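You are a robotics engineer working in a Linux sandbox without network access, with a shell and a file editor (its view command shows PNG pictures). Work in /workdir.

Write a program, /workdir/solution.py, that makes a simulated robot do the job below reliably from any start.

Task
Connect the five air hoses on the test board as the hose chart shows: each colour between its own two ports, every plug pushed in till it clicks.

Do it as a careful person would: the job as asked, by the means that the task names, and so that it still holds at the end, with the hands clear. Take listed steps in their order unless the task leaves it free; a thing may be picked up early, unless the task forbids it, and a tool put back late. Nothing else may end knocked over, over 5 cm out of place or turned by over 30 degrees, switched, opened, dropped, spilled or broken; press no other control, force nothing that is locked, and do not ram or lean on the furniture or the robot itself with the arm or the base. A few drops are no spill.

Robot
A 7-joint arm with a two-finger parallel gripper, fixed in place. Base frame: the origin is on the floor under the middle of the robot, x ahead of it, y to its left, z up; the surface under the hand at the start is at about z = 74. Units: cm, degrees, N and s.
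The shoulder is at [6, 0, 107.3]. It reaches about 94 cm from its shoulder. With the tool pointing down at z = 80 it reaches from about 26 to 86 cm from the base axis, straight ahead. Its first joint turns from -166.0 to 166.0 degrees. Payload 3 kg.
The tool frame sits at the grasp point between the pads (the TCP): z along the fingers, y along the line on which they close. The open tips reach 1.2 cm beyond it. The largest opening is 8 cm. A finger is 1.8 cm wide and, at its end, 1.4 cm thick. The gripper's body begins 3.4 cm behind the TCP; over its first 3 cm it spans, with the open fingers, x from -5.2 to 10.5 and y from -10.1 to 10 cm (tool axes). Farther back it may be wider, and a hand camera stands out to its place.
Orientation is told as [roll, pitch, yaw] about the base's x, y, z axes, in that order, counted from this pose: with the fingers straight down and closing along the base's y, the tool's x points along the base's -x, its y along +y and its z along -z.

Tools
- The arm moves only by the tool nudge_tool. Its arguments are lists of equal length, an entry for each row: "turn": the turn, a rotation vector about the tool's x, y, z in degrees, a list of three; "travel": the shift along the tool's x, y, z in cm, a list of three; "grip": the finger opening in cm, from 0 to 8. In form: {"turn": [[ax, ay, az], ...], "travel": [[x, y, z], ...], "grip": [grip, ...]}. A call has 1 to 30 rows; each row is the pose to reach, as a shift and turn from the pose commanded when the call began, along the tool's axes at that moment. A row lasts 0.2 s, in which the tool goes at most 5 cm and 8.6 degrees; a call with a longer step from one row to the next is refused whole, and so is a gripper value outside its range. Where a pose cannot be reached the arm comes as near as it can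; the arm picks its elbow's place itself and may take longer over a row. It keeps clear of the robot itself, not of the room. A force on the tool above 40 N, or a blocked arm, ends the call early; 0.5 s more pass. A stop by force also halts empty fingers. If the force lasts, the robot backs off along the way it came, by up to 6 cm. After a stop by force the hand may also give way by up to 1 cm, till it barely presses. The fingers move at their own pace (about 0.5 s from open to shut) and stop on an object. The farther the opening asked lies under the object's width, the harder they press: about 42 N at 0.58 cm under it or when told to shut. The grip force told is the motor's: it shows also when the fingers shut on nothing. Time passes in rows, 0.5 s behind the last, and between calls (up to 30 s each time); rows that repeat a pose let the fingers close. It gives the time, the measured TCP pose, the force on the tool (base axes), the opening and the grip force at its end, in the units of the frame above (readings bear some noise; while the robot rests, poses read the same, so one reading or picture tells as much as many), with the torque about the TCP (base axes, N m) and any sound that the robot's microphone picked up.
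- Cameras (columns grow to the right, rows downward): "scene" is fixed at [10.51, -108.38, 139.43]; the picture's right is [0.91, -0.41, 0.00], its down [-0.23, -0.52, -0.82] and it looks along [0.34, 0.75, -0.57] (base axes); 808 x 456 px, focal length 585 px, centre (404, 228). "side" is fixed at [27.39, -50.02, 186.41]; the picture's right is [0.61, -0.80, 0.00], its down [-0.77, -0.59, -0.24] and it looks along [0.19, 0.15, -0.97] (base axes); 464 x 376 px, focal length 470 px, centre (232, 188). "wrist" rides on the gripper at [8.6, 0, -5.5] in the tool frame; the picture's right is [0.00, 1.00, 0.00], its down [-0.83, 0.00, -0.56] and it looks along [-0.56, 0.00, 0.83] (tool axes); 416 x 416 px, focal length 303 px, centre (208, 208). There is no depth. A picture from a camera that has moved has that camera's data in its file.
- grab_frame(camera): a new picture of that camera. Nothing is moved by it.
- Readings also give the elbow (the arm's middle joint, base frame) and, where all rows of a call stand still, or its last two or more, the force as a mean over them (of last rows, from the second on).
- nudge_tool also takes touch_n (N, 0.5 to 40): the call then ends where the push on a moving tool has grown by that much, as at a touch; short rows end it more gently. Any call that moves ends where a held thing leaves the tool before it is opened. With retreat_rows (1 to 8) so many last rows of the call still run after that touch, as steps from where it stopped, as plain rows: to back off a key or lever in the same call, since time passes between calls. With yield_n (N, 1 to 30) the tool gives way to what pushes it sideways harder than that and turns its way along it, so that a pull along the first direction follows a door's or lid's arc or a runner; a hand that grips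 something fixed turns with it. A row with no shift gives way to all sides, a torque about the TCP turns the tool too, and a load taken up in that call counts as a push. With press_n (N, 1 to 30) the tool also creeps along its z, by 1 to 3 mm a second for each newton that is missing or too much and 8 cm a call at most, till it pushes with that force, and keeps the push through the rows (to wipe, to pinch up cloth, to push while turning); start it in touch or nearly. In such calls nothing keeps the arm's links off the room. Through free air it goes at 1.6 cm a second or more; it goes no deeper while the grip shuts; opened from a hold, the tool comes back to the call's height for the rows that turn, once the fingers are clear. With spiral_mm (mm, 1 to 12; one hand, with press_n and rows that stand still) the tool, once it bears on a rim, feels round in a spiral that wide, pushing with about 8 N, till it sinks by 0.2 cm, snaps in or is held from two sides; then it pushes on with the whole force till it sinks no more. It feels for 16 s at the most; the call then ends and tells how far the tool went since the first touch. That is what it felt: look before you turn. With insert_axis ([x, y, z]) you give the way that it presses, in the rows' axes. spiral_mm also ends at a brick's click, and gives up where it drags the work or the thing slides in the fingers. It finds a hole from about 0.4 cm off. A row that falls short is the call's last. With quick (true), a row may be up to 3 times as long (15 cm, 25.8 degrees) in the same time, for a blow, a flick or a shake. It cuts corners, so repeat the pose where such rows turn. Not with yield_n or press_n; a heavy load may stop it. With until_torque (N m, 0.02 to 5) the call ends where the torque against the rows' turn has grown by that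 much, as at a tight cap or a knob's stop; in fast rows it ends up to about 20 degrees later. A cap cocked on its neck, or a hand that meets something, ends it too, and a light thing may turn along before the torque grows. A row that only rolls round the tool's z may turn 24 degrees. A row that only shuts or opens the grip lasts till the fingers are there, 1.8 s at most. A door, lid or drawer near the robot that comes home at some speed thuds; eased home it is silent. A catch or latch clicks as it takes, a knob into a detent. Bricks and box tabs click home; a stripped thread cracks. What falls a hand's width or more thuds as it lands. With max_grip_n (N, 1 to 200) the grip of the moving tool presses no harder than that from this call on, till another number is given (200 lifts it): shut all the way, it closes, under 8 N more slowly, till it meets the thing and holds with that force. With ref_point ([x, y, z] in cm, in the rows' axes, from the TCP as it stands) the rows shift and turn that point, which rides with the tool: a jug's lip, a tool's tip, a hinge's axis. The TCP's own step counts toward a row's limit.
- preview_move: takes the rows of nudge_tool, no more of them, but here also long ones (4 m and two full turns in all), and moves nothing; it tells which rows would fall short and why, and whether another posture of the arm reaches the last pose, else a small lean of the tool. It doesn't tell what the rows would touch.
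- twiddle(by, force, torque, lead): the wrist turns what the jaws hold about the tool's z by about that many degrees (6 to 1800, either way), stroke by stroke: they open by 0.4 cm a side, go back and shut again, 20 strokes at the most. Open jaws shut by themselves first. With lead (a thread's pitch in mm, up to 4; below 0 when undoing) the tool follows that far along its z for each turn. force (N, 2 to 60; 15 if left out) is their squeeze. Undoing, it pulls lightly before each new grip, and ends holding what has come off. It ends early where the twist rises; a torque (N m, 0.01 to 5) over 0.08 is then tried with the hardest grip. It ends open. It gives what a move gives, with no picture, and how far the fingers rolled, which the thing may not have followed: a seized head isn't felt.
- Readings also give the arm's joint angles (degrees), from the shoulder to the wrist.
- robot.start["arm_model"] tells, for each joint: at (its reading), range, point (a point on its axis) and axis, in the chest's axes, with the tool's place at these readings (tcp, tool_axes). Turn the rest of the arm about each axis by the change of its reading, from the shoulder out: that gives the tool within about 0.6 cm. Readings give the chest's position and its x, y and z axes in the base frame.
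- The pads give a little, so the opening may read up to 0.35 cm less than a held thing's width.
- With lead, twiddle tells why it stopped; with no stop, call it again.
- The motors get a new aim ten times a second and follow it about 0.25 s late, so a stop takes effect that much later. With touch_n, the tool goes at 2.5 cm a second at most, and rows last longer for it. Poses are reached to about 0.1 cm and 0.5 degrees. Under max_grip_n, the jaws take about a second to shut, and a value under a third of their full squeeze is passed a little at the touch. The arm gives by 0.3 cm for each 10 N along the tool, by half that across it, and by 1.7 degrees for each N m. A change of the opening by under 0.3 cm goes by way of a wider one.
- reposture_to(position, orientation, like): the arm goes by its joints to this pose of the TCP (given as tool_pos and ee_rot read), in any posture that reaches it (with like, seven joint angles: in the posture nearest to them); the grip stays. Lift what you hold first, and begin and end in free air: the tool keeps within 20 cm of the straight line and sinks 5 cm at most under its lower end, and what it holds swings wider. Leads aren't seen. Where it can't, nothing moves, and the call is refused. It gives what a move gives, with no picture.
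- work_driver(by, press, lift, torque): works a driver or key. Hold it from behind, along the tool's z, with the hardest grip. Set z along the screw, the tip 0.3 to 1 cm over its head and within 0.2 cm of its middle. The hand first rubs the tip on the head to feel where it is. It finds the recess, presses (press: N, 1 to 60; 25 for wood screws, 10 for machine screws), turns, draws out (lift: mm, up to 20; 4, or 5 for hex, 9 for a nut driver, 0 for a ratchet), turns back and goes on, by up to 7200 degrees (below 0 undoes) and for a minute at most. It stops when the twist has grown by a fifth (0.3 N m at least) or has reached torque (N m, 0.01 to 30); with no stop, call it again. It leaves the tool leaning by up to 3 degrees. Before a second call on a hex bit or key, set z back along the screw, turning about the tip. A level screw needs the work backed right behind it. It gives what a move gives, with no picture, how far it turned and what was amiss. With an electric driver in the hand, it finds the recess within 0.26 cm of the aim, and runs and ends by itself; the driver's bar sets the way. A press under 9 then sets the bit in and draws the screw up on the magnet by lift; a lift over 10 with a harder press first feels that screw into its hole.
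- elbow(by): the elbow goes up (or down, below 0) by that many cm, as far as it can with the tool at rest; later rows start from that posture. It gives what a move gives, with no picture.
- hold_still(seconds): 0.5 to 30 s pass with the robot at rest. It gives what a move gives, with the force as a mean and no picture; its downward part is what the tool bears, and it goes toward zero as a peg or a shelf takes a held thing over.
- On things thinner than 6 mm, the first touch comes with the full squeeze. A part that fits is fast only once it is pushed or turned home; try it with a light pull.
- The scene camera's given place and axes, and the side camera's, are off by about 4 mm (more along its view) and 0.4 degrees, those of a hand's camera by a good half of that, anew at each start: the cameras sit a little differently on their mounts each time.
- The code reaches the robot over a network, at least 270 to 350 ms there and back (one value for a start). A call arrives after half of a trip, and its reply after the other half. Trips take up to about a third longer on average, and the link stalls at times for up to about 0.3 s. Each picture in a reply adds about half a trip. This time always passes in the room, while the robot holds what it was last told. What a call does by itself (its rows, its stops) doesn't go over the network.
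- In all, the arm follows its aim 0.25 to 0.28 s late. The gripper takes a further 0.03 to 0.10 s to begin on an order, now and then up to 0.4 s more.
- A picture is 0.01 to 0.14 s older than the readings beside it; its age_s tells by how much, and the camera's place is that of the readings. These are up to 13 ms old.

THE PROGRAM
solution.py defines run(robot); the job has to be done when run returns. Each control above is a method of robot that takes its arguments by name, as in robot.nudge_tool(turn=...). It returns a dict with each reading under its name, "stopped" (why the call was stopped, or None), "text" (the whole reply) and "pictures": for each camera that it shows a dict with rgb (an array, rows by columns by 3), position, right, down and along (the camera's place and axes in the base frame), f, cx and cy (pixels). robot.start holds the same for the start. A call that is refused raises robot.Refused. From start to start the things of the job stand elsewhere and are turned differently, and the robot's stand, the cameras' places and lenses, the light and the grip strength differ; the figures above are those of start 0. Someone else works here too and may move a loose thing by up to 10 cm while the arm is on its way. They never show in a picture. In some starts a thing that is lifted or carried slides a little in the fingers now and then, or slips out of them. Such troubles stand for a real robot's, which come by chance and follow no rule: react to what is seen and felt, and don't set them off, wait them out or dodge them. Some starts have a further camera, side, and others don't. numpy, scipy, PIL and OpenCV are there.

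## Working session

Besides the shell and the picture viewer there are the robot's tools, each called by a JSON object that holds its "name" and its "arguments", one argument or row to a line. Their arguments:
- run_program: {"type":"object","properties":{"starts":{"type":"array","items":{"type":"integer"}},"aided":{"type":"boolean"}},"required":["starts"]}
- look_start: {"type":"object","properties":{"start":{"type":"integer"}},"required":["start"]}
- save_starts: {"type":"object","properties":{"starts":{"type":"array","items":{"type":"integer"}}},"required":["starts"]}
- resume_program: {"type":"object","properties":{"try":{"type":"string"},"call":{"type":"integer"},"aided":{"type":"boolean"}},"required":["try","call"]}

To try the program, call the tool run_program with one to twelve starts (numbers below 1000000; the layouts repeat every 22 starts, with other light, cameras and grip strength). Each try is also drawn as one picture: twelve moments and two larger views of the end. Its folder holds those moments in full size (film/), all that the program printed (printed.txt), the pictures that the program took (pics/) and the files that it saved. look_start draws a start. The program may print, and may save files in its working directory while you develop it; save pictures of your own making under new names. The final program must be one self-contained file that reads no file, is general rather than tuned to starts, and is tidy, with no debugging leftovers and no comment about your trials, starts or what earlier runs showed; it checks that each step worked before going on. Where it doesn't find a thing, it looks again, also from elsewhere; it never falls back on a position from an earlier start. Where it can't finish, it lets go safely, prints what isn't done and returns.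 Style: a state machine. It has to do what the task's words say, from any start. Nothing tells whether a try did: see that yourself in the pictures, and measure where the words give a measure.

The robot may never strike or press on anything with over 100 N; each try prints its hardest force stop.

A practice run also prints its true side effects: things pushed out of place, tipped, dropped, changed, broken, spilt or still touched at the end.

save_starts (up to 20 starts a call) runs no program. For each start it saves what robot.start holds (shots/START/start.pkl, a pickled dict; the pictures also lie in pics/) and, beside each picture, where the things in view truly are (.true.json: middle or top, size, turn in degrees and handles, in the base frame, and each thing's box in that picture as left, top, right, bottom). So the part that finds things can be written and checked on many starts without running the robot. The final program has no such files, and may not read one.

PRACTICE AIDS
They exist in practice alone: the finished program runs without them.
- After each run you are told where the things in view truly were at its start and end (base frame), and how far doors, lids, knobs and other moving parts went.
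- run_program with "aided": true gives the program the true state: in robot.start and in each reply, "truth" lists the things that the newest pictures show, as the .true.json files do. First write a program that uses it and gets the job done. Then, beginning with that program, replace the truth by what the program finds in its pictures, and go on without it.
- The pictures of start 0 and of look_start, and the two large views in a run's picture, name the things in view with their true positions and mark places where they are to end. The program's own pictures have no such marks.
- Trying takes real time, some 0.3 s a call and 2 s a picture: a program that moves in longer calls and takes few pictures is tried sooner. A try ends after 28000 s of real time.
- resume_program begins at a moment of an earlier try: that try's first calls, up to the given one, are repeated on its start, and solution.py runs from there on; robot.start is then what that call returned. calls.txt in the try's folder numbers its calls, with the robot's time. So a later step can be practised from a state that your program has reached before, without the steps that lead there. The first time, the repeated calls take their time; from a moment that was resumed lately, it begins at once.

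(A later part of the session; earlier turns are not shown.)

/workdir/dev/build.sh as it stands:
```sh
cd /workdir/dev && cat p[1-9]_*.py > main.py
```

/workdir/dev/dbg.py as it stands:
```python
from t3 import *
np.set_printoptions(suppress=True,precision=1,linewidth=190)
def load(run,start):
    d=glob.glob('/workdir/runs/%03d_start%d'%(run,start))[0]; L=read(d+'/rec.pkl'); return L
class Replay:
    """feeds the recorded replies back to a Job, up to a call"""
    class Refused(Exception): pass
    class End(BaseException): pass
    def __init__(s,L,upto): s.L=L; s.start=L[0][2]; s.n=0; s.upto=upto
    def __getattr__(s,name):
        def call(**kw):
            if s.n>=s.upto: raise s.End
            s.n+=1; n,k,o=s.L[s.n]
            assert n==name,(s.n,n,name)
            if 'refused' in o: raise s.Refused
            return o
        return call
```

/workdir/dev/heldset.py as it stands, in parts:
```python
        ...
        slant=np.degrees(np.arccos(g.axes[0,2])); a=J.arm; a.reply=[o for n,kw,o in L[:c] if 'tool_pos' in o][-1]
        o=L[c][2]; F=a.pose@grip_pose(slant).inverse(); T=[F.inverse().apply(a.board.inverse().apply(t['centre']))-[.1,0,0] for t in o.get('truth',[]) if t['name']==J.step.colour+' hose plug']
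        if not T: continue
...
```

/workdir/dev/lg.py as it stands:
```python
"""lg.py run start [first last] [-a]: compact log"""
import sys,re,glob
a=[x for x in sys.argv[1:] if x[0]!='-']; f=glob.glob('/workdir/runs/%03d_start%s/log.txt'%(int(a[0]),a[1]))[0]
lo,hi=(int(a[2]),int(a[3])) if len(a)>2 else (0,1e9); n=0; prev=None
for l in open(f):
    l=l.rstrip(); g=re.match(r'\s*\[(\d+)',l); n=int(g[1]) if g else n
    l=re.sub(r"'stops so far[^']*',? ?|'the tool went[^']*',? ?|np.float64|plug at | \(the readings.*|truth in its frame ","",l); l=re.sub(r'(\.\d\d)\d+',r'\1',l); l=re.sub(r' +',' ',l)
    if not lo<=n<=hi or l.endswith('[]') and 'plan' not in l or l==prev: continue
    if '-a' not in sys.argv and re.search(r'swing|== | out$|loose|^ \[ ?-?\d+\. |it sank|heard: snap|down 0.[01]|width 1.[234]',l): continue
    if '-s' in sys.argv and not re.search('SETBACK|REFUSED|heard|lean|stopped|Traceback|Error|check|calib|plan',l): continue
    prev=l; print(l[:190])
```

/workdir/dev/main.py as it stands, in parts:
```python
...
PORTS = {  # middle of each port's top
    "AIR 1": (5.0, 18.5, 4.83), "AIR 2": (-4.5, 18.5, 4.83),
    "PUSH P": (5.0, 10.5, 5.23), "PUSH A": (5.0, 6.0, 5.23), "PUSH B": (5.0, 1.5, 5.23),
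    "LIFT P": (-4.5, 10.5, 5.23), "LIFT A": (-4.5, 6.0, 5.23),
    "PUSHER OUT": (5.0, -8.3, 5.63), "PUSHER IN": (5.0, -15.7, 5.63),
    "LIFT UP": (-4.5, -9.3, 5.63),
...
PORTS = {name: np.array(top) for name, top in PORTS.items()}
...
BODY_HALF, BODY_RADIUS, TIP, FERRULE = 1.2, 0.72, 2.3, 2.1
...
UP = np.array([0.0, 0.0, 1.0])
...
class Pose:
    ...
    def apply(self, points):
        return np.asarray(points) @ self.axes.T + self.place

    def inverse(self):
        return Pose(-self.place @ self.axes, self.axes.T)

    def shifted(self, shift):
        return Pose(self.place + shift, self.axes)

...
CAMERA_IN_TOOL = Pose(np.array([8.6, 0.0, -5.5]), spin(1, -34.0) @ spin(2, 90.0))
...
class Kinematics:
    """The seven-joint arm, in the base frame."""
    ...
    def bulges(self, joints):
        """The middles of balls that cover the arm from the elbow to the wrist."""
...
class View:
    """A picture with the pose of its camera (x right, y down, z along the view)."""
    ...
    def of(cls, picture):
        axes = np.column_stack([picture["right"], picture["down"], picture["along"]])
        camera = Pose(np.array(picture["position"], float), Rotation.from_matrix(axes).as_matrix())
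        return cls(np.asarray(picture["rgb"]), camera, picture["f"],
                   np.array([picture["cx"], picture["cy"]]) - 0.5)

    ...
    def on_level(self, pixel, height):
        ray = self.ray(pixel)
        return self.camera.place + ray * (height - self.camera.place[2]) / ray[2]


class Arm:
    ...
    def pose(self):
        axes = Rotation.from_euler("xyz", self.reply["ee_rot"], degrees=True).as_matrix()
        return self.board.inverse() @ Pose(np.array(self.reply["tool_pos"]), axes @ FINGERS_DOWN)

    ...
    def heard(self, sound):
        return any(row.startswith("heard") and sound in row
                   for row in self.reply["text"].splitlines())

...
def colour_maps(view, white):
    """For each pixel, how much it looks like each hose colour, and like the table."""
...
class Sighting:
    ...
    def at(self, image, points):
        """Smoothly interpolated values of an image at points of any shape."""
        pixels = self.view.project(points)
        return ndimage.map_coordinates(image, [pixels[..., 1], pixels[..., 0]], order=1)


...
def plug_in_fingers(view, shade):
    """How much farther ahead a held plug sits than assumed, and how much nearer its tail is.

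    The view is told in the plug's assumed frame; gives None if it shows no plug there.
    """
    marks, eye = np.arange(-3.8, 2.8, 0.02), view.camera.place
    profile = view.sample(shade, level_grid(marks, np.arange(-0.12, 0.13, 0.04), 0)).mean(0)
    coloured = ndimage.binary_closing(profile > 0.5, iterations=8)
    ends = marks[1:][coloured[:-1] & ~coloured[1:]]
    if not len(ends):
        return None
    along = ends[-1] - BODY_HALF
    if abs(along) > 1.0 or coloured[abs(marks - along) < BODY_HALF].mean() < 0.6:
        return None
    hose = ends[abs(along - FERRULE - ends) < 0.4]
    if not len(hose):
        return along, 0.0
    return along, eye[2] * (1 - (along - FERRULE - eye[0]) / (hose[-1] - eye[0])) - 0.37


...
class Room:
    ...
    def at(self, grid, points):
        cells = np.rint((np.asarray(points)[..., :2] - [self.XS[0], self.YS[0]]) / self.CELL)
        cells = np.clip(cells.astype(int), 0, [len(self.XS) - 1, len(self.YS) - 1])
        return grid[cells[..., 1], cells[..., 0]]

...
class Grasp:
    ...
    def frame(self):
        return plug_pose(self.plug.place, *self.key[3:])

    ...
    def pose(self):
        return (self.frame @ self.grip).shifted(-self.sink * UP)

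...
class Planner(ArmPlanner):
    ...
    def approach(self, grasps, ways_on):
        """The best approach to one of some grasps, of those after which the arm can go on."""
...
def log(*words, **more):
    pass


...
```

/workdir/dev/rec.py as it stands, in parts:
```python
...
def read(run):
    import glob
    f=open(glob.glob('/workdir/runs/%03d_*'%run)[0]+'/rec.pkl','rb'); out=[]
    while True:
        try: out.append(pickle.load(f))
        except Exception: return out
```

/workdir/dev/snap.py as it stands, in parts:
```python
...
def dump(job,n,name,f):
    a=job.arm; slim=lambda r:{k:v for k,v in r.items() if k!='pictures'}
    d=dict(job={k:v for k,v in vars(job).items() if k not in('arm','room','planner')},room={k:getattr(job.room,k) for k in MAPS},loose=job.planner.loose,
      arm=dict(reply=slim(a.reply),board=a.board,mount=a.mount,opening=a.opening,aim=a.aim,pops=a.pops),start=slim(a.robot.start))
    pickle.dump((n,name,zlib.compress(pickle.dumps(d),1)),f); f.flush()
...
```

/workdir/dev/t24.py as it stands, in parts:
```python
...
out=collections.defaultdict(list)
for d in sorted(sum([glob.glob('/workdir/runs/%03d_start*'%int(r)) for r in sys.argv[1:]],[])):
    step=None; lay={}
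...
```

View /workdir/v/a.png

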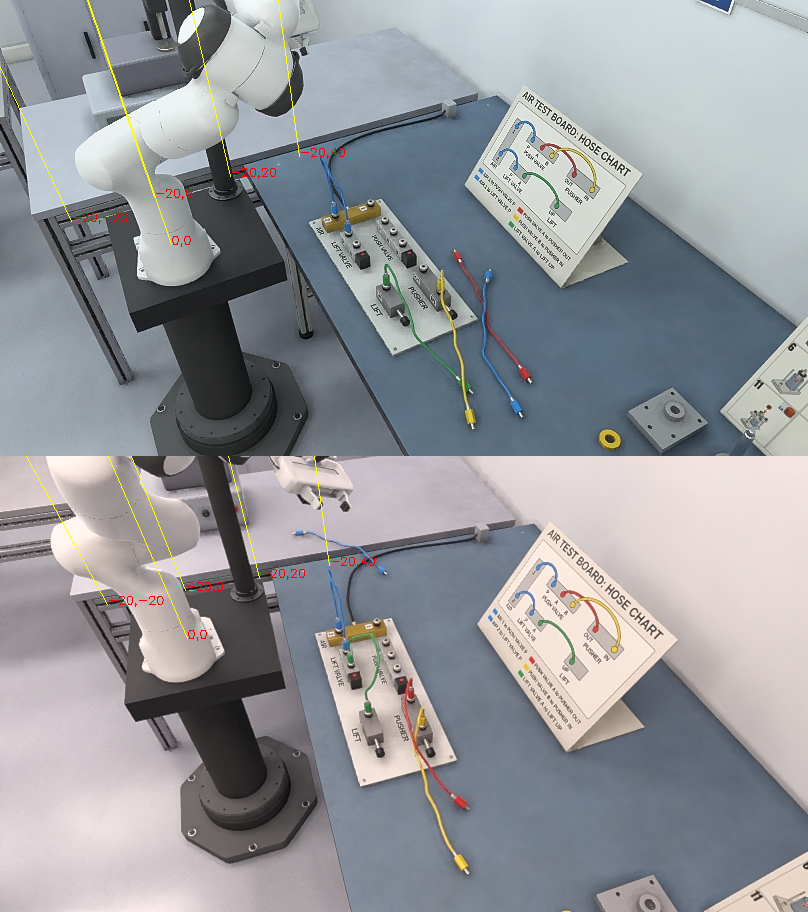

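```bash
cd /workdir/dev && python - <<'E'
import dbg,cv2,numpy as np,glob,re
from main import *
np.set_printoptions(suppress=True,precision=1,linewidth=200)
for r,s,c,px in ((21,14,202,(222,186)),(21,10,386,(246,139))):
    v=View.of(dbg.load(r,s)[c][2]['pictures']['scene']); print([v.on_level(np.array(px,float),z) for z in (74,76)])
# distance of the arm's balls and the hand from a mast at (-16,16), at stops
Q=[]
for d in sorted(glob.glob('/workdir/runs/019_*')+glob.glob('/workdir/runs/021_*')):
    r,s=map(int,re.findall(r'(\d+)_start(\d+)',d)[0]); L=dbg.load(r,s); K=Kinematics(L[0][2])
    for c,(n,kw,o) in enumerate(L):
        if 'joint angles' in o and n!='grab_frame': Q.append((o['joint angles'],"robot's body" in o.get('text','')))
q=np.array([a for a,b in Q]); hit=np.array([b for a,b in Q]); B=K.bulges(q)
for m in ((-15,15),(-16,16),(-17,17),(-17,15)):
    d=np.linalg.norm(B[...,:2]-m,axis=-1); print(m,np.percentile(d.min(1)[hit],[0,25,50,75,100]),np.sort(d.min(1)[~hit])[:12], np.bincount(d.argmin(1)[hit]))
E
```

```text
[array([-16.7,  16.9,  74. ]), array([-14. ,  16.5,  76. ])]
[array([-13.3,  15.6,  74. ]), array([-10.5,  15.8,  76. ])]
(-15, 15) [ 1.   9.4  9.5 10.2 10.6] [1.  1.  1.1 1.1 2.5 2.8 3.9 4.  4.1 4.4 4.5 4.5] [ 2  0  0  8  0 33]
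(-16, 16) [2.1 9.2 9.2 9.4 9.5] [2.1 2.1 2.2 2.2 3.6 3.8 4.9 5.  5.3 5.3 5.3 5.6] [ 2  0  0  5  0 36]
(-17, 17) [3.4 8.6 9.  9.1 9.5] [3.4 3.4 3.5 3.5 4.8 5.1 6.1 6.2 6.3 6.3 6.4 6.4] [ 2  0  0  1  0 40]
(-17, 15) [ 3.  10.5 10.5 10.6 10.8] [3.  3.  3.1 3.1 4.5 4.8 5.9 6.  6.1 6.4 6.4 6.5] [ 2  0  0  6  0 35]
```

```bash
cd /workdir/dev && python lg.py 21 10 345 420 -a | cut -c1-200 | tail -32; echo; python lg.py 21 14 170 240 -a | grep -v "==\|swing\| out$" | cut -c1-260
```

```text
[352] == withdraw 738.8 PUSH P
[355] out
[355] == next_step 749.8 PUSH P
[355] == find_plug 749.8 PUSH P
 [356 nudge_tool t=754.5] ['heard: pop, thud, thud']
[370] loose ['b [13.6 43.9 0.8] -75 7 0.86', 'y [ 2.8 -42.8 0.9] -75 2 0.95', 'r [ 6.8 -32.1 1.5] -46 31 0.94']
[370] plan [] None []
 [371 nudge_tool t=780.9] ["out of reach, approached as far as the arm can: row 16 (row 16: the arm would meet the robot's body; short by 2.0 cm and 2.0 degrees)"]
[372] SETBACK the arm stopped short: out of reach
[372] == withdraw 780.9 PUSH P
[375] out
[375] == next_step 784.5 PUSH P
[375] == check_board 784.5 None
[381] check [('PUSHER IN', (1.17), 0.93), ('LIFT UP', (1.15), 0.91), ('LIFT P', (1.11), 0.8), ('AIR 2', (1.12), 0.83), ('LIFT A', (1.16), 0.89), ('PUSHER OUT', (1.18), 0.9), ('AIR 1', (-1002
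 [385 nudge_tool t=805.1] ["out of reach, approached as far as the arm can: row 15 (row 15: the arm would meet the robot's body; short by 4.0 cm and 6.0 degrees)"]
[386] SETBACK the arm stopped short: out of reach
[386] == withdraw 805.1 None
[389] out
[389] == next_step 808.9 None
[389] == find_plug 808.9 PUSH P
[404] loose ['b [13.5 43.9 0.6] -75 0 0.90', 'y [ 2.8 -42.8 0.9] -75 3 0.95', 'r [ 6.8 -32.1 1.4] -46 30 0.93']
[404] plan [] None []
[404] swing [ 18. 34. 52. 78. -55. 97. -44.] [[120. -17. 12. 130. -25. 86. -52.]] 828.7
 REFUSED reposture_to it found no way there; nothing moved
[409] swing [ 94. -4. 23. 117. -33. 88. -50.] [[120. -17. 12. 130. -25. 86. -52.]] 836.6
 REFUSED reposture_to it found no way there; nothing moved
[412] swing [ 94. -4. 23. 117. -33. 88. -50.] [[ 99. -20. 31. 131. -20. 83. -57.]] 836.6
 REFUSED reposture_to it found no way there; nothing moved
[415] swing [ 94. -4. 23. 117. -33. 88. -50.] [[ 99. -20. 31. 131. -20. 83. -57.]] 836.6
 REFUSED reposture_to it found no way there; nothing moved
[418] swing [ 94. -4. 23. 117. -33. 88. -50.] [[ 84. -24. 44. 131. -15. 81. -62.]] 836.6
 REFUSED reposture_to it found no way there; nothing moved

[181] loose ['b [ 18.9 -13.4 0.6] 46 0 0.94', 'b [ 4.8 -44.1 0.6] -99 0 0.92', 'g [ 18.3 -104.3 2.6] 61 53 0.89', 'y [ -4. -42. 1.1] -104 21 0.94', 'y [ 10.7 -70. 3.3] 120 44 0.60', 'r [ 10.
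[181] plan [] None []
[182] SETBACK found no green plug that the hand can get at
[200] loose ['b [ 18.8 -13.4 0.6] 45 0 0.92', 'b [ 4.8 -44.1 0.6] -99 0 0.90', 'g [ -0.7 -35.7 2. ] -105 44 0.71', 'y [ -3.9 -41.9 1.2] -104 22 0.93', 'r [16.2 -4.8 0.6] 78 0 0.95', 'r [ 10.
[200] plan [] None []
 [201 nudge_tool t=389.8] ["out of reach, approached as far as the arm can: row 17 (row 17: the arm would meet the robot's body; short by 4.2 cm and 4.0 degrees)"]
[202] SETBACK the arm stopped short: out of reach
[220] loose ['b [ 18.8 -13.5 0.6] 45 0 0.92', 'b [ 4.8 -44.1 0.6] -99 0 0.90', 'g [ -0.7 -35.7 1.9] -103 43 0.72', 'y [ -3.9 -42. 1.1] -105 20 0.92', 'y [ 11.4 -70.4 2.5] 38 35 0.83', 'r [16
[220] plan [] None []
 [ 78. -20. 13. 133. -24. 86. -52.]] 423.1
```

```bash
cd /workdir/dev && python lg.py 21 0 262 300 -a | grep "loose\|plan" | cut -c1-260; echo; python lg.py 21 11 55 150 | cut -c1-180;  python lg.py 21 11 255 345 | cut -c1-180
```

```text
[284] loose ['b [48.2 14.4 5. ] -88 12 0.61', 'g [ -7.9 -36.9 1.1] -90 20 0.96', 'y [ -0.4 -42.3 1. ] -92 18 0.94', 'r [19.9 -7.7 0.6] 88 0 0.96', 'r [ 19.8 -42.2 0.6] -91 0 0.96']
[284] plan [] None []

[65] plan ['green [24.8 7.7 0.6]', 'green [23.4 42.2 0.8]'] ('green [23.4 42.2 0.8]', (-10.1), (0.0)) []
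[70] close [23.38 42.2 0.6 ] 91.1 1.2 0.97 0.0 | [-0.02 -0.03 0.04]
[70] grasp 3.33 0.0 0 42.0 [-0.45 0. 0.96] [ 0. -1. 0.] 3.2
[74] held [0. 0.1] 1.38 | [-0.06 0.05 0.07]
[75] lay green [ -7.7 -35.6 0.9] -87.5
[78] held [-0.08 -0.44] 1.37 | [-0.1 -0.02 -0.01]
[80] pushed [0.54 0.4 1.45] 0.56 {} False [-0.4 -0.5 7.6] 158.3
[81] again [0.55 0.45 1.4 ] False [ 0.1 1.7 19. ] 160.8
[83] held [-0.18 -1.62] 1.24 | [-0.05 0. 0.41]
 [85 nudge_tool t=175.5] ['the forearm leant on something, up to 35 N', 'hardest press of base, trunk or arm so far: 33 N', 'stopped in row 3: the arm was blocked (forearm on somet
[85] pushed [0.22 0.52 1.41] 0.56 {} False [0.5 0.6 7. ] 175.5
 [86 nudge_tool t=176.7] ['the forearm leant on something, up to 35 N', 'hardest press of base, trunk or arm so far: 33 N', 'stopped in row 2: the arm was blocked (forearm on somet
[86] again [0.31 0.45 1.39] False [0.1 0. 1.7] 176.7
 [87 nudge_tool t=178.7] ['hardest press of base, trunk or arm so far: 33 N']
[88] held [ 0. -0.22] 1.24 | [ 0.37 -0.04 1.24]
 [89 nudge_tool t=181.3] ['hardest press of base, trunk or arm so far: 33 N']
[90] pushed [-0.22 0.56 0.37] 0.45 {} False [0.5 1.1 6. ] 190.3
 [91 nudge_tool t=192.6] ['hardest press of base, trunk or arm so far: 33 N']
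[92] held [ 0.06 -0.02] 1.24 | [ 0.54 -0. 1.01]
 [93 nudge_tool t=194.9] ['hardest press of base, trunk or arm so far: 33 N']
 [94 nudge_tool t=209.6] ['the forearm leant on something, up to 43 N', 'hardest press of base, trunk or arm so far: 43 N', 'stopped in row 3: the arm was blocked (forearm on somet
[94] pushed [-0.31 0.9 1.06] 0.74 {} False [0.5 1. 7.1] 209.6
 [95 nudge_tool t=211.6] ['the forearm leant on something, up to 14 N', 'hardest press of base, trunk or arm so far: 43 N']
[96] held [ 0.08 -0.23] 1.24 | [0.48 0.04 0.59]
 [97 nudge_tool t=213.9] ['hardest press of base, trunk or arm so far: 43 N']
[98] pushed [0.03 0.52 1.76] 0.5 {} False [0.2 2.2 6.2] 218.0
 [99 nudge_tool t=220.4] ['hardest press of base, trunk or arm so far: 43 N']
[99] again [0.03 0.56 1.73] False [-0.1 0.8 18.9] 220.4
 [100 nudge_tool t=222.4] ['hardest press of base, trunk or arm so far: 43 N']
[101] held [ 0.02 -1.09] 1.24 | [0.33 0.08 0.61]
 [102 nudge_tool t=224.5] ['hardest press of base, trunk or arm so far: 43 N']
[103] pushed [0.05 0.62 1.35] 0.6 {} False [0.4 0.9 6.6] 233.5
 [104 nudge_tool t=235.6] ['hardest press of base, trunk or arm so far: 43 N']
[105] SETBACK the plug did not go in
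 [106 nudge_tool t=240.8] ['hardest press of base, trunk or arm so far: 43 N']
 [107 nudge_tool t=244.3] ['hardest press of base, trunk or arm so far: 43 N']
 [108 nudge_tool t=250.4] ['hardest press of base, trunk or arm so far: 43 N']
 [109 nudge_tool t=253.0] ['hardest press of base, trunk or arm so far: 43 N']
 [110 nudge_tool t=254.7] ['hardest press of base, trunk or arm so far: 43 N']
 [111 nudge_tool t=257.8] ['hardest press of base, trunk or arm so far: 43 N']
 [113 nudge_tool t=264.1] ['hardest press of base, trunk or arm so far: 43 N']
 [114 nudge_tool t=265.7] ['hardest press of base, trunk or arm so far: 43 N']
 [116 nudge_tool t=268.5] ['hardest press of base, trunk or arm so far: 43 N']
 [117 nudge_tool t=269.7] ['hardest press of base, trunk or arm so far: 43 N']
 [119 nudge_tool t=272.3] ['hardest press of base, trunk or arm so far: 43 N']
 [120 nudge_tool t=273.3] ['hardest press of base, trunk or arm so far: 43 N']
[121] plan ['green [28.5 30.8 0.6]', 'green [ 3.5 39.2 0.6]'] ('green [ 3.5 39.2 0.6]', (5.2), (3.33)) []
 [122 reposture_to t=279.8] ['hardest press of base, trunk or arm so far: 43 N']
 [123 nudge_tool t=282.2] ['hardest press of base, trunk or arm so far: 43 N']
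 [125 nudge_tool t=284.9] ['hardest press of base, trunk or arm so far: 43 N']
[126] close [ 3.59 39.2 0.79] 73.5 -0.7 0.96 0.0 | [ 0.03 -0.09 -0.05]
[126] grasp 3.33 0.0 0 42.0 [-0.45 0. 0.96] [ 0. -1. 0.] 3.2
 [127 nudge_tool t=287.7] ['hardest press of base, trunk or arm so far: 43 N']
 [128 nudge_tool t=289.8] ['hardest press of base, trunk or arm so far: 43 N', "stopped in row 6: the force on the tool changed by as much as was asked; the commanded pose now lies
[128] down 0.49 [ 0.2 0.1 -0.1]
[129] SETBACK the fingers met something on their way to the green [ 3.6 39.2 0.6]
 [130 nudge_tool t=291.7] ['hardest press of base, trunk or arm so far: 43 N']
 [131 nudge_tool t=295.3] ['hardest press of base, trunk or arm so far: 43 N']
 [133 reposture_to t=298.5] ['hardest press of base, trunk or arm so far: 43 N']
 [134 reposture_to t=301.6] ['hardest press of base, trunk or arm so far: 43 N']
 [135 nudge_tool t=303.2] ['hardest press of base, trunk or arm so far: 43 N']
 [137 nudge_tool t=306.8] ['hardest press of base, trunk or arm so far: 43 N']
 [138 nudge_tool t=307.9] ['hardest press of base, trunk or arm so far: 43 N']
 [140 nudge_tool t=311.6] ['hardest press of base, trunk or arm so far: 43 N']
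 [141 nudge_tool t=312.6] ['hardest press of base, trunk or arm so far: 43 N']
[142] plan ['green [ 3.6 39.2 0.6]', 'green [28.5 30.8 0.6]'] ('green [ 3.6 39.2 0.6]', (4.8), (3.33)) []
 [143 reposture_to t=319.4] ['hardest press of base, trunk or arm so far: 43 N']
 [144 nudge_tool t=321.8] ['hardest press of base, trunk or arm so far: 43 N']
 [146 nudge_tool t=324.3] ['hardest press of base, trunk or arm so far: 43 N']
[147] close [ 3.58 39.23 0.69] 73.7 -0.9 0.96 0.0 | [ 0. -0.11 0.05]
[147] grasp 3.33 0.0 0 42.0 [-0.45 0. 0.96] [ 0. -1. 0.] 3.2
 [148 nudge_tool t=327.1] ['hardest press of base, trunk or arm so far: 43 N']
 [149 nudge_tool t=329.2] ['hardest press of base, trunk or arm so far: 43 N', "stopped in row 7: the force on the tool changed by as much as was asked; the commanded pose now lies
[149] down 0.51 [-0.6 0.2 0.6]
[150] SETBACK the fingers met something on their way to the green [ 3.6 39.2 0.6]
 [255 nudge_tool t=552.1] ['hardest press of base, trunk or arm so far: 43 N']
 [256 nudge_tool t=557.7] ['hardest press of base, trunk or arm so far: 43 N']
[257] held [-0.04 0.25] 1.39 | [-0.03 0.05 0.06]
 [258 nudge_tool t=560.0] ['hardest press of base, trunk or arm so far: 43 N']
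[259] pushed [-0. 0.05 1.28] -0.05 {} True [-1.2 0.3 6.8] 564.4
 [260 nudge_tool t=566.1] ['hardest press of base, trunk or arm so far: 43 N']
 [261 nudge_tool t=567.9] ['hardest press of base, trunk or arm so far: 43 N']
 [262 nudge_tool t=569.6] ['hardest press of base, trunk or arm so far: 43 N']
[263] stands [-0.01 0. 1.27] 0.94 | [-0.04 0.1 0.01]
 [264 nudge_tool t=572.9] ['hardest press of base, trunk or arm so far: 43 N']
 [266 nudge_tool t=576.5] ['hardest press of base, trunk or arm so far: 43 N']
 [267 nudge_tool t=577.5] ['hardest press of base, trunk or arm so far: 43 N']
 [269 nudge_tool t=579.7] ['hardest press of base, trunk or arm so far: 43 N']
 [270 nudge_tool t=580.8] ['hardest press of base, trunk or arm so far: 43 N']
[271] plan ['blue [15.9 26.1 0.9]'] ('blue [15.9 26.1 0.9]', (4.3), (3.33)) []
 [272 reposture_to t=586.9] ['hardest press of base, trunk or arm so far: 43 N']
 [273 nudge_tool t=589.3] ['hardest press of base, trunk or arm so far: 43 N']
 [275 nudge_tool t=591.9] ['hardest press of base, trunk or arm so far: 43 N']
[276] close [15.92 26.07 0.99] 6.7 13.8 0.96 0.0 | [-0.03 0. 0.08]
[276] grasp 0.0 0.0 0 38.0 [-0.45 0. 0.75] [ 0. -1. 0.] 3.2
 [277 nudge_tool t=595.4] ['hardest press of base, trunk or arm so far: 43 N']
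 [278 nudge_tool t=597.6] ['hardest press of base, trunk or arm so far: 43 N']
 [279 nudge_tool t=599.2] ['hardest press of base, trunk or arm so far: 43 N']
[280] held [-0.1 -0.37] 1.32 | [-0.12 -0.02 -0.21]
 [281 nudge_tool t=605.2] ['hardest press of base, trunk or arm so far: 43 N']
[282] held [ 0. -0.12] 1.32 | [0.03 0.03 0.01]
 [283 nudge_tool t=607.7] ['hardest press of base, trunk or arm so far: 43 N']
[284] pushed [0.01 0.04 1.28] 0.04 {} True [0.3 0.1 5.9] 612.8
 [285 nudge_tool t=614.5] ['hardest press of base, trunk or arm so far: 43 N']
 [286 nudge_tool t=616.4] ['hardest press of base, trunk or arm so far: 43 N']
 [287 nudge_tool t=618.1] ['hardest press of base, trunk or arm so far: 43 N']
[288] stands [-0.05 0.05 1.14] 0.97 | [-0.17 -0.05 0.05]
 [289 nudge_tool t=621.5] ['hardest press of base, trunk or arm so far: 43 N']
 [291 reposture_to t=627.1] ['hardest press of base, trunk or arm so far: 43 N']
 [292 nudge_tool t=628.2] ['hardest press of base, trunk or arm so far: 43 N']
 [294 nudge_tool t=630.7] ['hardest press of base, trunk or arm so far: 43 N']
 [295 nudge_tool t=631.7] ['hardest press of base, trunk or arm so far: 43 N']
 [297 nudge_tool t=634.8] ['hardest press of base, trunk or arm so far: 43 N']
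 [298 nudge_tool t=635.9] ['hardest press of base, trunk or arm so far: 43 N']
 [300 reposture_to t=638.9] ['hardest press of base, trunk or arm so far: 43 N']
 [301 reposture_to t=641.4] ['hardest press of base, trunk or arm so far: 43 N']
 [302 nudge_tool t=642.4] ['hardest press of base, trunk or arm so far: 43 N']
 [304 nudge_tool t=644.7] ['hardest press of base, trunk or arm so far: 43 N']
 [305 nudge_tool t=645.8] ['hardest press of base, trunk or arm so far: 43 N']
[306] plan ['green [ 1.3 -35. 1.6]'] ('green [ 1.3 -35. 1.6]', (-11.0), (0.0)) []
 [307 reposture_to t=651.5] ['hardest press of base, trunk or arm so far: 43 N']
 [308 nudge_tool t=653.9] ['hardest press of base, trunk or arm so far: 43 N']
 [310 nudge_tool t=656.4] ['hardest press of base, trunk or arm so far: 43 N']
[311] close [ 1.25 -35.1 1.63] -116.1 32.2 0.93 0.0 | [ 0.03 -0.08 -0.14]
[311] grasp 0.0 0.0 0 38.0 [-0.45 0. 0.75] [ 0. -1. 0.] 3.2
 [312 nudge_tool t=659.4] ['hardest press of base, trunk or arm so far: 43 N']
 [313 nudge_tool t=661.9] ['hardest press of base, trunk or arm so far: 43 N']
 [314 nudge_tool t=663.7] ['hardest press of base, trunk or arm so far: 43 N']
[315] held [-0.1 0. ] 1.2 | [ 0.01 -0.04 -0.8 ]
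 [316 nudge_tool t=671.1] ['hardest press of base, trunk or arm so far: 43 N']
 [317 nudge_tool t=672.3] ['hardest press of base, trunk or arm so far: 43 N']
[318] held None 1.2 | [ 0.1 0.03 -0.81]
[319] SETBACK the plug sits badly in the fingers
 [320 nudge_tool t=680.8] ['hardest press of base, trunk or arm so far: 43 N']
 [321 nudge_tool t=683.1] ['hardest press of base, trunk or arm so far: 43 N']
 [322 nudge_tool t=685.2] ['hardest press of base, trunk or arm so far: 43 N', "stopped in row 7: the force on the tool changed by as much as was asked; the commanded pose now lies
 [323 nudge_tool t=686.9] ['hardest press of base, trunk or arm so far: 43 N']
 [324 nudge_tool t=690.9] ['hardest press of base, trunk or arm so far: 43 N']
 [326 nudge_tool t=694.5] ['hardest press of base, trunk or arm so far: 43 N']
 [327 nudge_tool t=696.1] ['hardest press of base, trunk or arm so far: 43 N']
 [329 nudge_tool t=698.3] ['hardest press of base, trunk or arm so far: 43 N']
 [330 nudge_tool t=699.3] ['hardest press of base, trunk or arm so far: 43 N']
[331] plan [] None []
 [332 nudge_tool t=703.1] ['hardest press of base, trunk or arm so far: 43 N']
 [333 nudge_tool t=704.2] ['hardest press of base, trunk or arm so far: 43 N']
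 [335 nudge_tool t=706.5] ['hardest press of base, trunk or arm so far: 43 N']
 [336 nudge_tool t=707.5] ['hardest press of base, trunk or arm so far: 43 N']
 [338 nudge_tool t=710.5] ['hardest press of base, trunk or arm so far: 43 N']
 [339 nudge_tool t=711.5] ['hardest press of base, trunk or arm so far: 43 N']
 [341 nudge_tool t=714.7] ['hardest press of base, trunk or arm so far: 43 N']
 [342 nudge_tool t=715.7] ['hardest press of base, trunk or arm so far: 43 N']
 [344 nudge_tool t=718.2] ['hardest press of base, trunk or arm so far: 43 N']
 [345 nudge_tool t=719.2] ['hardest press of base, trunk or arm so far: 43 N']
```

```bash
cd /workdir/dev && sed -i "s/^STD={/STD={'hardest press of base, trunk or arm so far',/" rec.py && sed -i 's/^    if not lo<=n<=hi or/    l=re.sub(r"\x27hardest press[^\x27]*\x27,? ?","",l)\n    if not lo<=n<=hi or/' lg.py && python - <<'E'
def sub(f,a,b):
    s=open(f).read(); assert s.count(a)==1,(f,a,s.count(a)); open(f,'w').write(s.replace(a,b))
sub('p4_plugs.py','''    if not len(ends):
        return None
    along = ends[-1] - BODY_HALF
    if abs(along) > 1.0 or coloured[abs(marks - along) < BODY_HALF].mean() < 0.6:
        return None
''','''    shares = {along: coloured[abs(marks - along) < BODY_HALF].mean()
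              for along in ends - BODY_HALF if abs(along) < 1.0}
    along = max(shares, key=shares.get, default=None)
    if along is None or shares[along] < 0.6:
        return None
''')
E
sh build.sh; cat > ins.py <<'E'
"""table of first insertion attempts, all in the nominal plug frame"""
import dbg,snap,glob,re,pickle,sys
from main import *
out=[]
for d in sorted(sum([glob.glob('/workdir/runs/%03d_start*'%int(r)) for r in sys.argv[1:]],[])):
    run,s=map(int,re.findall(r'(\d+)_start(\d+)',d)[0]); L=dbg.load(run,s); cur=None
    for l in open(d+'/log.txt'):
        m=re.match(r'\[(\d+)\]\s+(held|pushed|again)',l)
        if not m: continue
        c=int(m[1])
        if m[2]=='held':
            J=snap.load(run,s,c-1); first=J.at[1]=='take'; a=J.arm; G=J.approach.grasp
            if first: cur=dict(id=(run,s,c),port=J.step.port,colour=J.step.colour,pitch=G.plug.pitch,z0=G.plug.place[2],slant=np.degrees(np.arccos(G.grip.axes[0,2])),sink=G.sink,depth=G.grip.place[2],grip=G.frame.inverse()@G.pose.shifted(UP*G.sink/2),m=[],p=[]); out.append(cur)
            a.reply=[o for n,kw,o in L[:c] if 'tool_pos' in o][-1]; o=L[c][2]; g=cur['grip']; F=a.pose@g.inverse()
            T=[F.inverse().apply(a.board.inverse().apply(t['centre']))-[.1,0,0] for t in o.get('truth',[]) if t['name']==J.step.colour+' hose plug']
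            v=replace(View.of(o['pictures']['wrist']),camera=g@CAMERA_IN_TOOL@a.mount); f=plug_in_fingers(v,colour_maps(v,J.white)[J.step.colour])
            cur['m'].append((f or (np.nan,np.nan),min(T,key=np.linalg.norm) if T else np.full(3,np.nan),a.width))
        elif m[2]=='pushed':
            a.reply=L[c-1][2]; F0=a.pose@g.inverse(); a.reply=L[c][2]; F=a.pose@g.inverse()
            cur['p'].append((F0.inverse().apply(PORTS[J.step.port]),F.inverse().apply(PORTS[J.step.port]),np.degrees(np.arcsin(F0.axes[2,2])),a.heard('snap'),False))
        else: cur['p'][-1]=cur['p'][-1][:4]+(' True ' in l,)
pickle.dump(out,open('ins.pkl','wb'))
E
python ins.py 19 21; python - <<'E'
import pickle,numpy as np
from main import *
D=[d for d in pickle.load(open('ins.pkl','rb')) if d['p']]; print(len(D))
print('id port pitch z0 slant depth | w1 c1 width| w2 c2 along| aim z, felt(x,y,z) tilt snap again')
for d in D:
    (f1,c1,w),(f2,c2,_)=d['m'][:2]; p0,p,t,sn,ag=d['p'][0]
    if not sn or abs(f2[1])>0.35 or abs(c2[2])>0.3: print('%-13s %-10s %2d %.1f %d %.2f| %5.2f %5.2f %.2f| %5.2f %5.2f %5.2f| %5.2f (%.2f %5.2f %5.2f) %3d %d%d'%(str(d['id']).replace(' ',''),d['port'],d['pitch'],d['z0'],round(d['slant']),d['depth'],f1[1],c1[2],w,f2[1],c2[2],f2[0],p0[2],p[0]-f2[0],p[1],p[2],t,sn,ag))
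E
```

```text
143
id port pitch z0 slant depth | w1 c1 width| w2 c2 along| aim z, felt(x,y,z) tilt snap again
(19,1,75)     LIFT UP     0 0.7 42 0.96|  0.01  0.07 1.38| -0.05  0.06  0.14| -0.11 (1.26 -0.12 -0.83)   0 00
(19,1,148)    AIR 2      12 0.9 38 0.75| -0.70 -0.15 1.36| -0.61 -0.21  0.08| -0.07 (1.71  0.01  0.13)   0 01
(19,1,174)    LIFT A     15 0.9 38 0.75| -0.84 -0.32 1.34| -0.76 -0.25 -0.10|  0.03 (1.24 -0.06 -0.16)   0 10
(19,1,307)    PUSH A     11 0.9 38 0.96| -0.44 -0.15 1.31| -0.89 -0.82 -0.28|  0.04 (1.24  0.34 -0.04)   0 00
(19,1,417)    PUSH B     14 0.9 38 0.75| -0.61 -0.12 1.37| -0.61 -0.04  0.04|  0.03 (1.71 -0.02  0.22)   0 01
(19,2,132)    AIR 2      10 1.3 38 0.75|  0.00 -0.35 1.24|  0.00 -0.34 -0.56|  0.04 (1.83 -0.00 -0.02)   0 00
(19,2,275)    AIR 2       7 1.3 55 0.96|  0.11 -0.45 1.29|  0.20 -0.44  0.00| -0.02 (1.13 -0.37  0.60)   0 00
(19,2,305)    LIFT A     14 1.0 38 0.75|  0.00 -0.13 1.39|  0.00 -0.16 -0.40|  0.03 (1.80 -0.09  0.19)   0 00
(19,2,334)    LIFT A     29 1.4 38 0.75| -0.81 -0.37 1.35| -0.81 -0.33 -0.18| -0.06 (1.28 -0.09 -0.20)   0 10
(19,2,441)    PUSH A     17 1.0 38 0.75| -0.66 -0.29 1.36| -0.73 -0.27 -0.22| -0.03 (1.55 -0.08 -0.03)   0 01
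(19,2,467)    PUSH B     17 1.0 38 0.75| -0.65 -0.21 1.37| -0.72 -0.22 -0.34|  0.03 (1.72 -0.06  0.06)   0 01
(19,3,196)    AIR 2      17 1.0 38 0.75| -0.37 -0.18 1.37|  0.00 -0.14 -0.24| -0.06 (1.47 -0.05  0.01)   0 01
(19,3,222)    LIFT A     19 1.1 38 0.75| -0.67 -0.24 1.36| -0.67 -0.28 -0.14|  0.05 (1.57 -0.11 -0.05)   0 01
(19,3,332)    PUSH A     31 1.5 38 0.75| -0.74 -0.37 1.21| -0.66 -0.35 -0.24| -0.03 (1.66 -0.07 -0.06)   0 01
(19,3,358)    PUSH B     17 1.0 38 0.75| -1.11 -0.29 1.37| -1.04 -0.22 -0.30|  0.02 (1.77 -0.04  0.17)   0 00
(19,4,93)     PUSHER IN   0 0.7 42 0.96|  0.18  0.15 1.42| -0.25  0.10  0.00|  0.02 (1.68 -0.04  0.25)   0 01
(19,4,182)    AIR 2      15 0.9 42 0.96| -0.20  0.01 1.36|  0.00  0.01 -0.42|  0.12 (1.59 -0.09  0.14)   0 01
(19,4,396)    PUSH B     20 1.1 38 0.75|  0.04  0.16 1.39|  0.00  0.13  0.76| -0.05 (1.58 -0.07  0.25)   0 01
(19,5,161)    LIFT A     18 1.0 38 0.75| -0.46 -0.25 1.38| -0.37 -0.21  0.06|  0.02 (1.25  0.06 -0.08)   0 10
(19,5,331)    PUSH A     29 1.4 38 0.75| -0.37 -0.25 1.21| -0.37 -0.24 -0.04| -0.03 (1.20  0.07 -0.22)   0 10
(19,5,356)    PUSH B     15 0.9 38 0.75| -0.54 -0.15 1.37| -0.54 -0.12 -0.14| -0.07 (1.74  0.05  0.15)   0 01
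(19,6,201)    AIR 2      17 1.0 42 0.96| -0.19 -0.12 1.33|  0.25 -0.31  0.18|  0.04 (1.44 -0.04 -0.53)   0 01
(19,6,227)    LIFT A     19 1.1 38 0.75| -0.67 -0.23 1.33| -0.67 -0.22 -0.16| -0.02 (1.76 -0.07  0.06)   0 00
(19,6,360)    PUSH A     22 1.2 38 0.75| -0.88 -0.23 1.32| -1.04 -0.34 -0.24| -0.08 (1.56 -0.07 -0.48)   0 01
(19,6,386)    PUSH B     14 0.9 38 0.75| -0.99 -0.15 1.38| -0.99 -0.16 -0.14|  0.00 (1.86 -0.07  0.21)   0 00
(19,7,199)    AIR 2      17 1.1 38 0.75| -0.68 -0.16 1.20| -0.76 -0.21 -0.24| -0.06 (1.82  0.05  0.24)   0 00
(19,7,229)    LIFT A     15 0.9 38 0.75| -0.54 -0.11 1.37| -0.45 -0.16 -0.02| -0.08 (1.70  0.04  0.13)   0 01
(19,7,319)    AIR 1       8 0.9 42 0.96| -0.43 -0.24 1.19| -0.50 -0.21 -0.22| -0.05 (1.30  0.04 -0.07)   0 10
(19,7,344)    PUSH A     35 1.6 38 0.75| -0.62 -0.21 1.34| -0.54 -0.27  0.00| -0.04 (1.26  0.07 -0.10)   0 10
(19,7,369)    PUSH B     18 1.0 38 0.75| -0.69 -0.22 1.37| -0.61 -0.21 -0.14|  0.13 (1.59  0.06  0.04)   0 01
(19,9,44)     PUSHER IN   0 0.7 42 0.96|  0.00  0.00 1.37| -0.25  0.02 -0.08| -0.02 (1.63 -0.04  0.27)   0 01
(19,9,232)    AIR 2      15 0.9 38 0.75| -1.02 -0.32 1.36| -1.44 -0.68 -0.42| -0.03 (1.87 -0.09 -0.27)   0 01
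(19,9,258)    LIFT A     14 0.9 38 0.75| -1.09 -0.23 1.35| -1.09 -0.29 -0.20|  0.03 (1.77 -0.01  0.06)   0 00
(19,9,579)    PUSH A     23 1.5 38 0.75| -0.79 -0.65 1.31| -0.87 -0.70 -0.38| -0.08 (1.18 -0.02 -0.56)   0 10
(19,9,604)    PUSH B     15 0.9 38 0.75| -0.67 -0.20 1.38| -0.67 -0.13 -0.24| -0.04 (1.54 -0.02  0.10)   0 01
(21,0,128)    LIFT P      0 0.7 42 0.96|  0.30  0.02 1.37|  0.00  0.12  0.00| -0.12 (1.68  0.05  0.06)  15 00
(21,0,258)    AIR 2       7 0.9 38 0.75| -0.65 -0.27 1.35| -0.55 -0.25 -0.04|  0.08 (1.25 -0.02 -0.10)  -7 10
(21,10,182)   LIFT A     17 1.0 38 0.75| -0.62 -0.14 1.41| -0.54 -0.16 -0.02| -0.04 (1.24 -0.02  0.05)  -2 10
(21,10,291)   AIR 1       0 0.7 42 0.96|  0.24  0.11 1.39|  0.43  0.10  0.24| -0.02 (1.21  0.01  0.13)   6 10
(21,10,343)   PUSH P     22 1.2 38 0.75| -1.27 -0.38 1.35|  0.00 -0.38 -0.02|  0.16 (1.72  0.05 -0.17) -16 00
(21,11,74)    LIFT UP     0 0.7 42 0.96|  0.10  0.07 1.38| -0.30  0.04 -0.08|  0.15 (1.49  0.38 -0.61)  -4 00
(21,11,253)   LIFT P      0 0.7 42 0.96|  0.22  0.19 1.40|  0.40  0.18 -0.02|  0.04 (1.28 -0.00  0.21)   6 10
(21,11,280)   AIR 2      13 1.0 38 0.75| -0.37 -0.21 1.32| -0.46 -0.17 -0.10|  0.10 (1.28 -0.01 -0.13)  -6 10
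(21,11,558)   PUSH P     12 1.1 38 0.75| -1.18 -0.32 1.25| -0.37 -0.33 -0.22|  0.27 (1.37  0.02 -0.09) -15 10
(21,12,310)   AIR 1       0 0.7 42 0.96|  0.12  0.65 1.26|  0.12  0.72  0.08| -0.06 (0.87 -0.07 -0.86)   1 00
(21,12,361)   AIR 1      14 0.9 38 0.75|  0.24  0.00 1.39|  0.23 -0.00  0.02|  0.05 (1.68  0.03  0.33)   5 00
(21,13,105)   LIFT P      0 0.7 42 0.96|  0.05 -0.01 1.37| -0.37 -0.03  0.08|  0.12 (1.27  0.05  0.04)  -4 10
(21,13,132)   AIR 2      16 1.0 38 0.75| -0.56 -0.21 1.37| -0.85 -0.29  0.04|  0.12 (1.26 -0.01 -0.03) -10 10
(21,13,167)   LIFT A     16 1.0 38 0.75| -0.73 -0.24 1.34| -0.64 -0.30 -0.06|  0.15 (1.67  0.03  0.12)  -1 01
(21,14,465)   PUSH A     22 1.1 38 0.75| -0.52 -0.11 1.38| -0.44 -0.13 -0.24| -0.00 (1.24  0.02  0.07)  -7 10
(21,15,169)   LIFT A     17 1.0 38 0.75| -0.21 -0.06 1.35| -0.29 -0.01 -0.04|  0.01 (1.67 -0.08  0.18)   0 01
(21,15,256)   AIR 1       0 0.7 42 0.96|  0.12  0.11 1.39|  0.41  0.10 -0.06| -0.09 (1.25 -0.10  0.16)   6 10
(21,15,440)   PUSH A     28 1.3 38 0.75| -0.68 -0.23 1.19| -0.60 -0.29 -0.20|  0.07 (1.28 -0.09 -0.13)  -8 10
(21,8,132)    AIR 2      17 1.0 38 0.75| -0.46  0.03 1.38| -0.37 -0.01 -0.18|  0.04 (1.28 -0.06  0.23)  -5 10
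(21,8,166)    LIFT A     18 1.0 38 0.75| -0.46 -0.11 1.36| -1.19 -0.37  0.06| -0.05 (1.77 -0.09  0.03)   0 01
(21,8,275)    AIR 1       0 0.7 42 0.96|  0.33  0.01 1.38|  0.46  0.00  0.08| -0.06 (1.19 -0.00  0.05)   8 10
```

```bash
cd /workdir/dev && python - <<'E'
import pickle,numpy as np
from main import *
np.set_printoptions(suppress=True,precision=2,linewidth=200)
D=[d for d in pickle.load(open('ins.pkl','rb')) if d['p']]
for port in PORTS:
  for tet in (0,1):
    R=[(d['m'][0][0][1],d['m'][1][0][1],d['m'][0][1][2],d['m'][1][1][2],d['p'][0][1][2],d['p'][0][1][1],d['m'][1][1][1],d['p'][0][0][2]) for d in D if d['port']==port and (d['pitch']>0)==tet and (d['p'][0][3] or d['p'][0][4])]
    if len(R)>2: R=np.array(R); print('%-10s %d n=%2d'%(port,tet,len(R)),'w1 w2 c1 c2 tip y cy aim',np.nanmean(R,0),'sd',np.nanstd(R,0))
for tet in (0,1):
    R=np.array([(1,d['m'][0][0][1],d['m'][1][0][1]-d['m'][0][0][1],d['p'][0][1][2],d['m'][1][1][2]) for d in D if (d['pitch']>0)==tet and d['p'][0][1][0]>0 and (d['p'][0][3] or d['p'][0][4]) and d['m'][0][0][1]!=0 and d['m'][1][0][1]!=0]); R=R[np.isfinite(R).all(1)]
    for name,y in (('tip',R[:,3]),('tail',2*R[:,4]-R[:,3])):
        k=np.linalg.lstsq(R[:,:3],y,rcond=None)[0]; print(tet,len(R),name,k,y.std().round(2),(y-R[:,:3]@k).std().round(2))
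E
```

```text
AIR 1      0 n=10 w1 w2 c1 c2 tip y cy aim [ 0.09  0.14  0.11  0.08  0.09 -0.01  0.    0.02] sd [0.14 0.2  0.05 0.06 0.1  0.04 0.02 0.07]
AIR 1      1 n= 4 w1 w2 c1 c2 tip y cy aim [-0.2  -0.2  -0.05 -0.07  0.02  0.03 -0.01  0.03] sd [0.16 0.21 0.12 0.12 0.07 0.04 0.02 0.07]
AIR 2      1 n=14 w1 w2 c1 c2 tip y cy aim [-0.37 -0.31 -0.14 -0.17 -0.04 -0.02 -0.01  0.03] sd [0.28 0.43 0.1  0.17 0.18 0.05 0.03 0.07]
PUSH P     0 n= 8 w1 w2 c1 c2 tip y cy aim [-0.02 -0.    0.05  0.05  0.06 -0.03 -0.02  0.02] sd [0.1  0.03 0.1  0.09 0.08 0.04 0.02 0.05]
PUSH A     1 n=10 w1 w2 c1 c2 tip y cy aim [-0.54 -0.52 -0.26 -0.29 -0.19 -0.01 -0.01 -0.03] sd [0.27 0.34 0.15 0.16 0.21 0.06 0.03 0.05]
PUSH B     1 n= 6 w1 w2 c1 c2 tip y cy aim [-0.52 -0.53 -0.12 -0.1   0.14 -0.01 -0.01  0.  ] sd [0.26 0.24 0.13 0.12 0.08 0.05 0.02 0.07]
LIFT P     0 n=16 w1 w2 c1 c2 tip y cy aim [ 0.09  0.14  0.07  0.07  0.11 -0.01 -0.   -0.01] sd [0.09 0.18 0.08 0.07 0.1  0.04 0.04 0.06]
LIFT A     1 n=11 w1 w2 c1 c2 tip y cy aim [-0.53 -0.55 -0.19 -0.21 -0.   -0.03  0.    0.01] sd [0.23 0.3  0.1  0.11 0.13 0.06 0.03 0.06]
PUSHER OUT 0 n=16 w1 w2 c1 c2 tip y cy aim [ 0.07  0.01  0.05  0.04  0.06  0.    0.01 -0.01] sd [0.1  0.13 0.04 0.05 0.07 0.04 0.04 0.07]
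PUSHER IN  0 n=16 w1 w2 c1 c2 tip y cy aim [ 0.11  0.04  0.06  0.04  0.09 -0.01 -0.01  0.01] sd [0.1  0.15 0.08 0.09 0.1  0.03 0.04 0.09]
LIFT UP    0 n=15 w1 w2 c1 c2 tip y cy aim [ 0.07 -0.02  0.06  0.07  0.12  0.   -0.01  0.  ] sd [0.1  0.17 0.09 0.1  0.16 0.04 0.02 0.06]
0 73 tip [ 0.08  0.16 -0.05] 0.11 0.11
0 73 tail [-0.02  0.52  0.15] 0.14 0.12
1 42 tip [ 0.    0.1  -0.05] 0.18 0.18
1 42 tail [-0.07  0.62  0.38] 0.24 0.13
```

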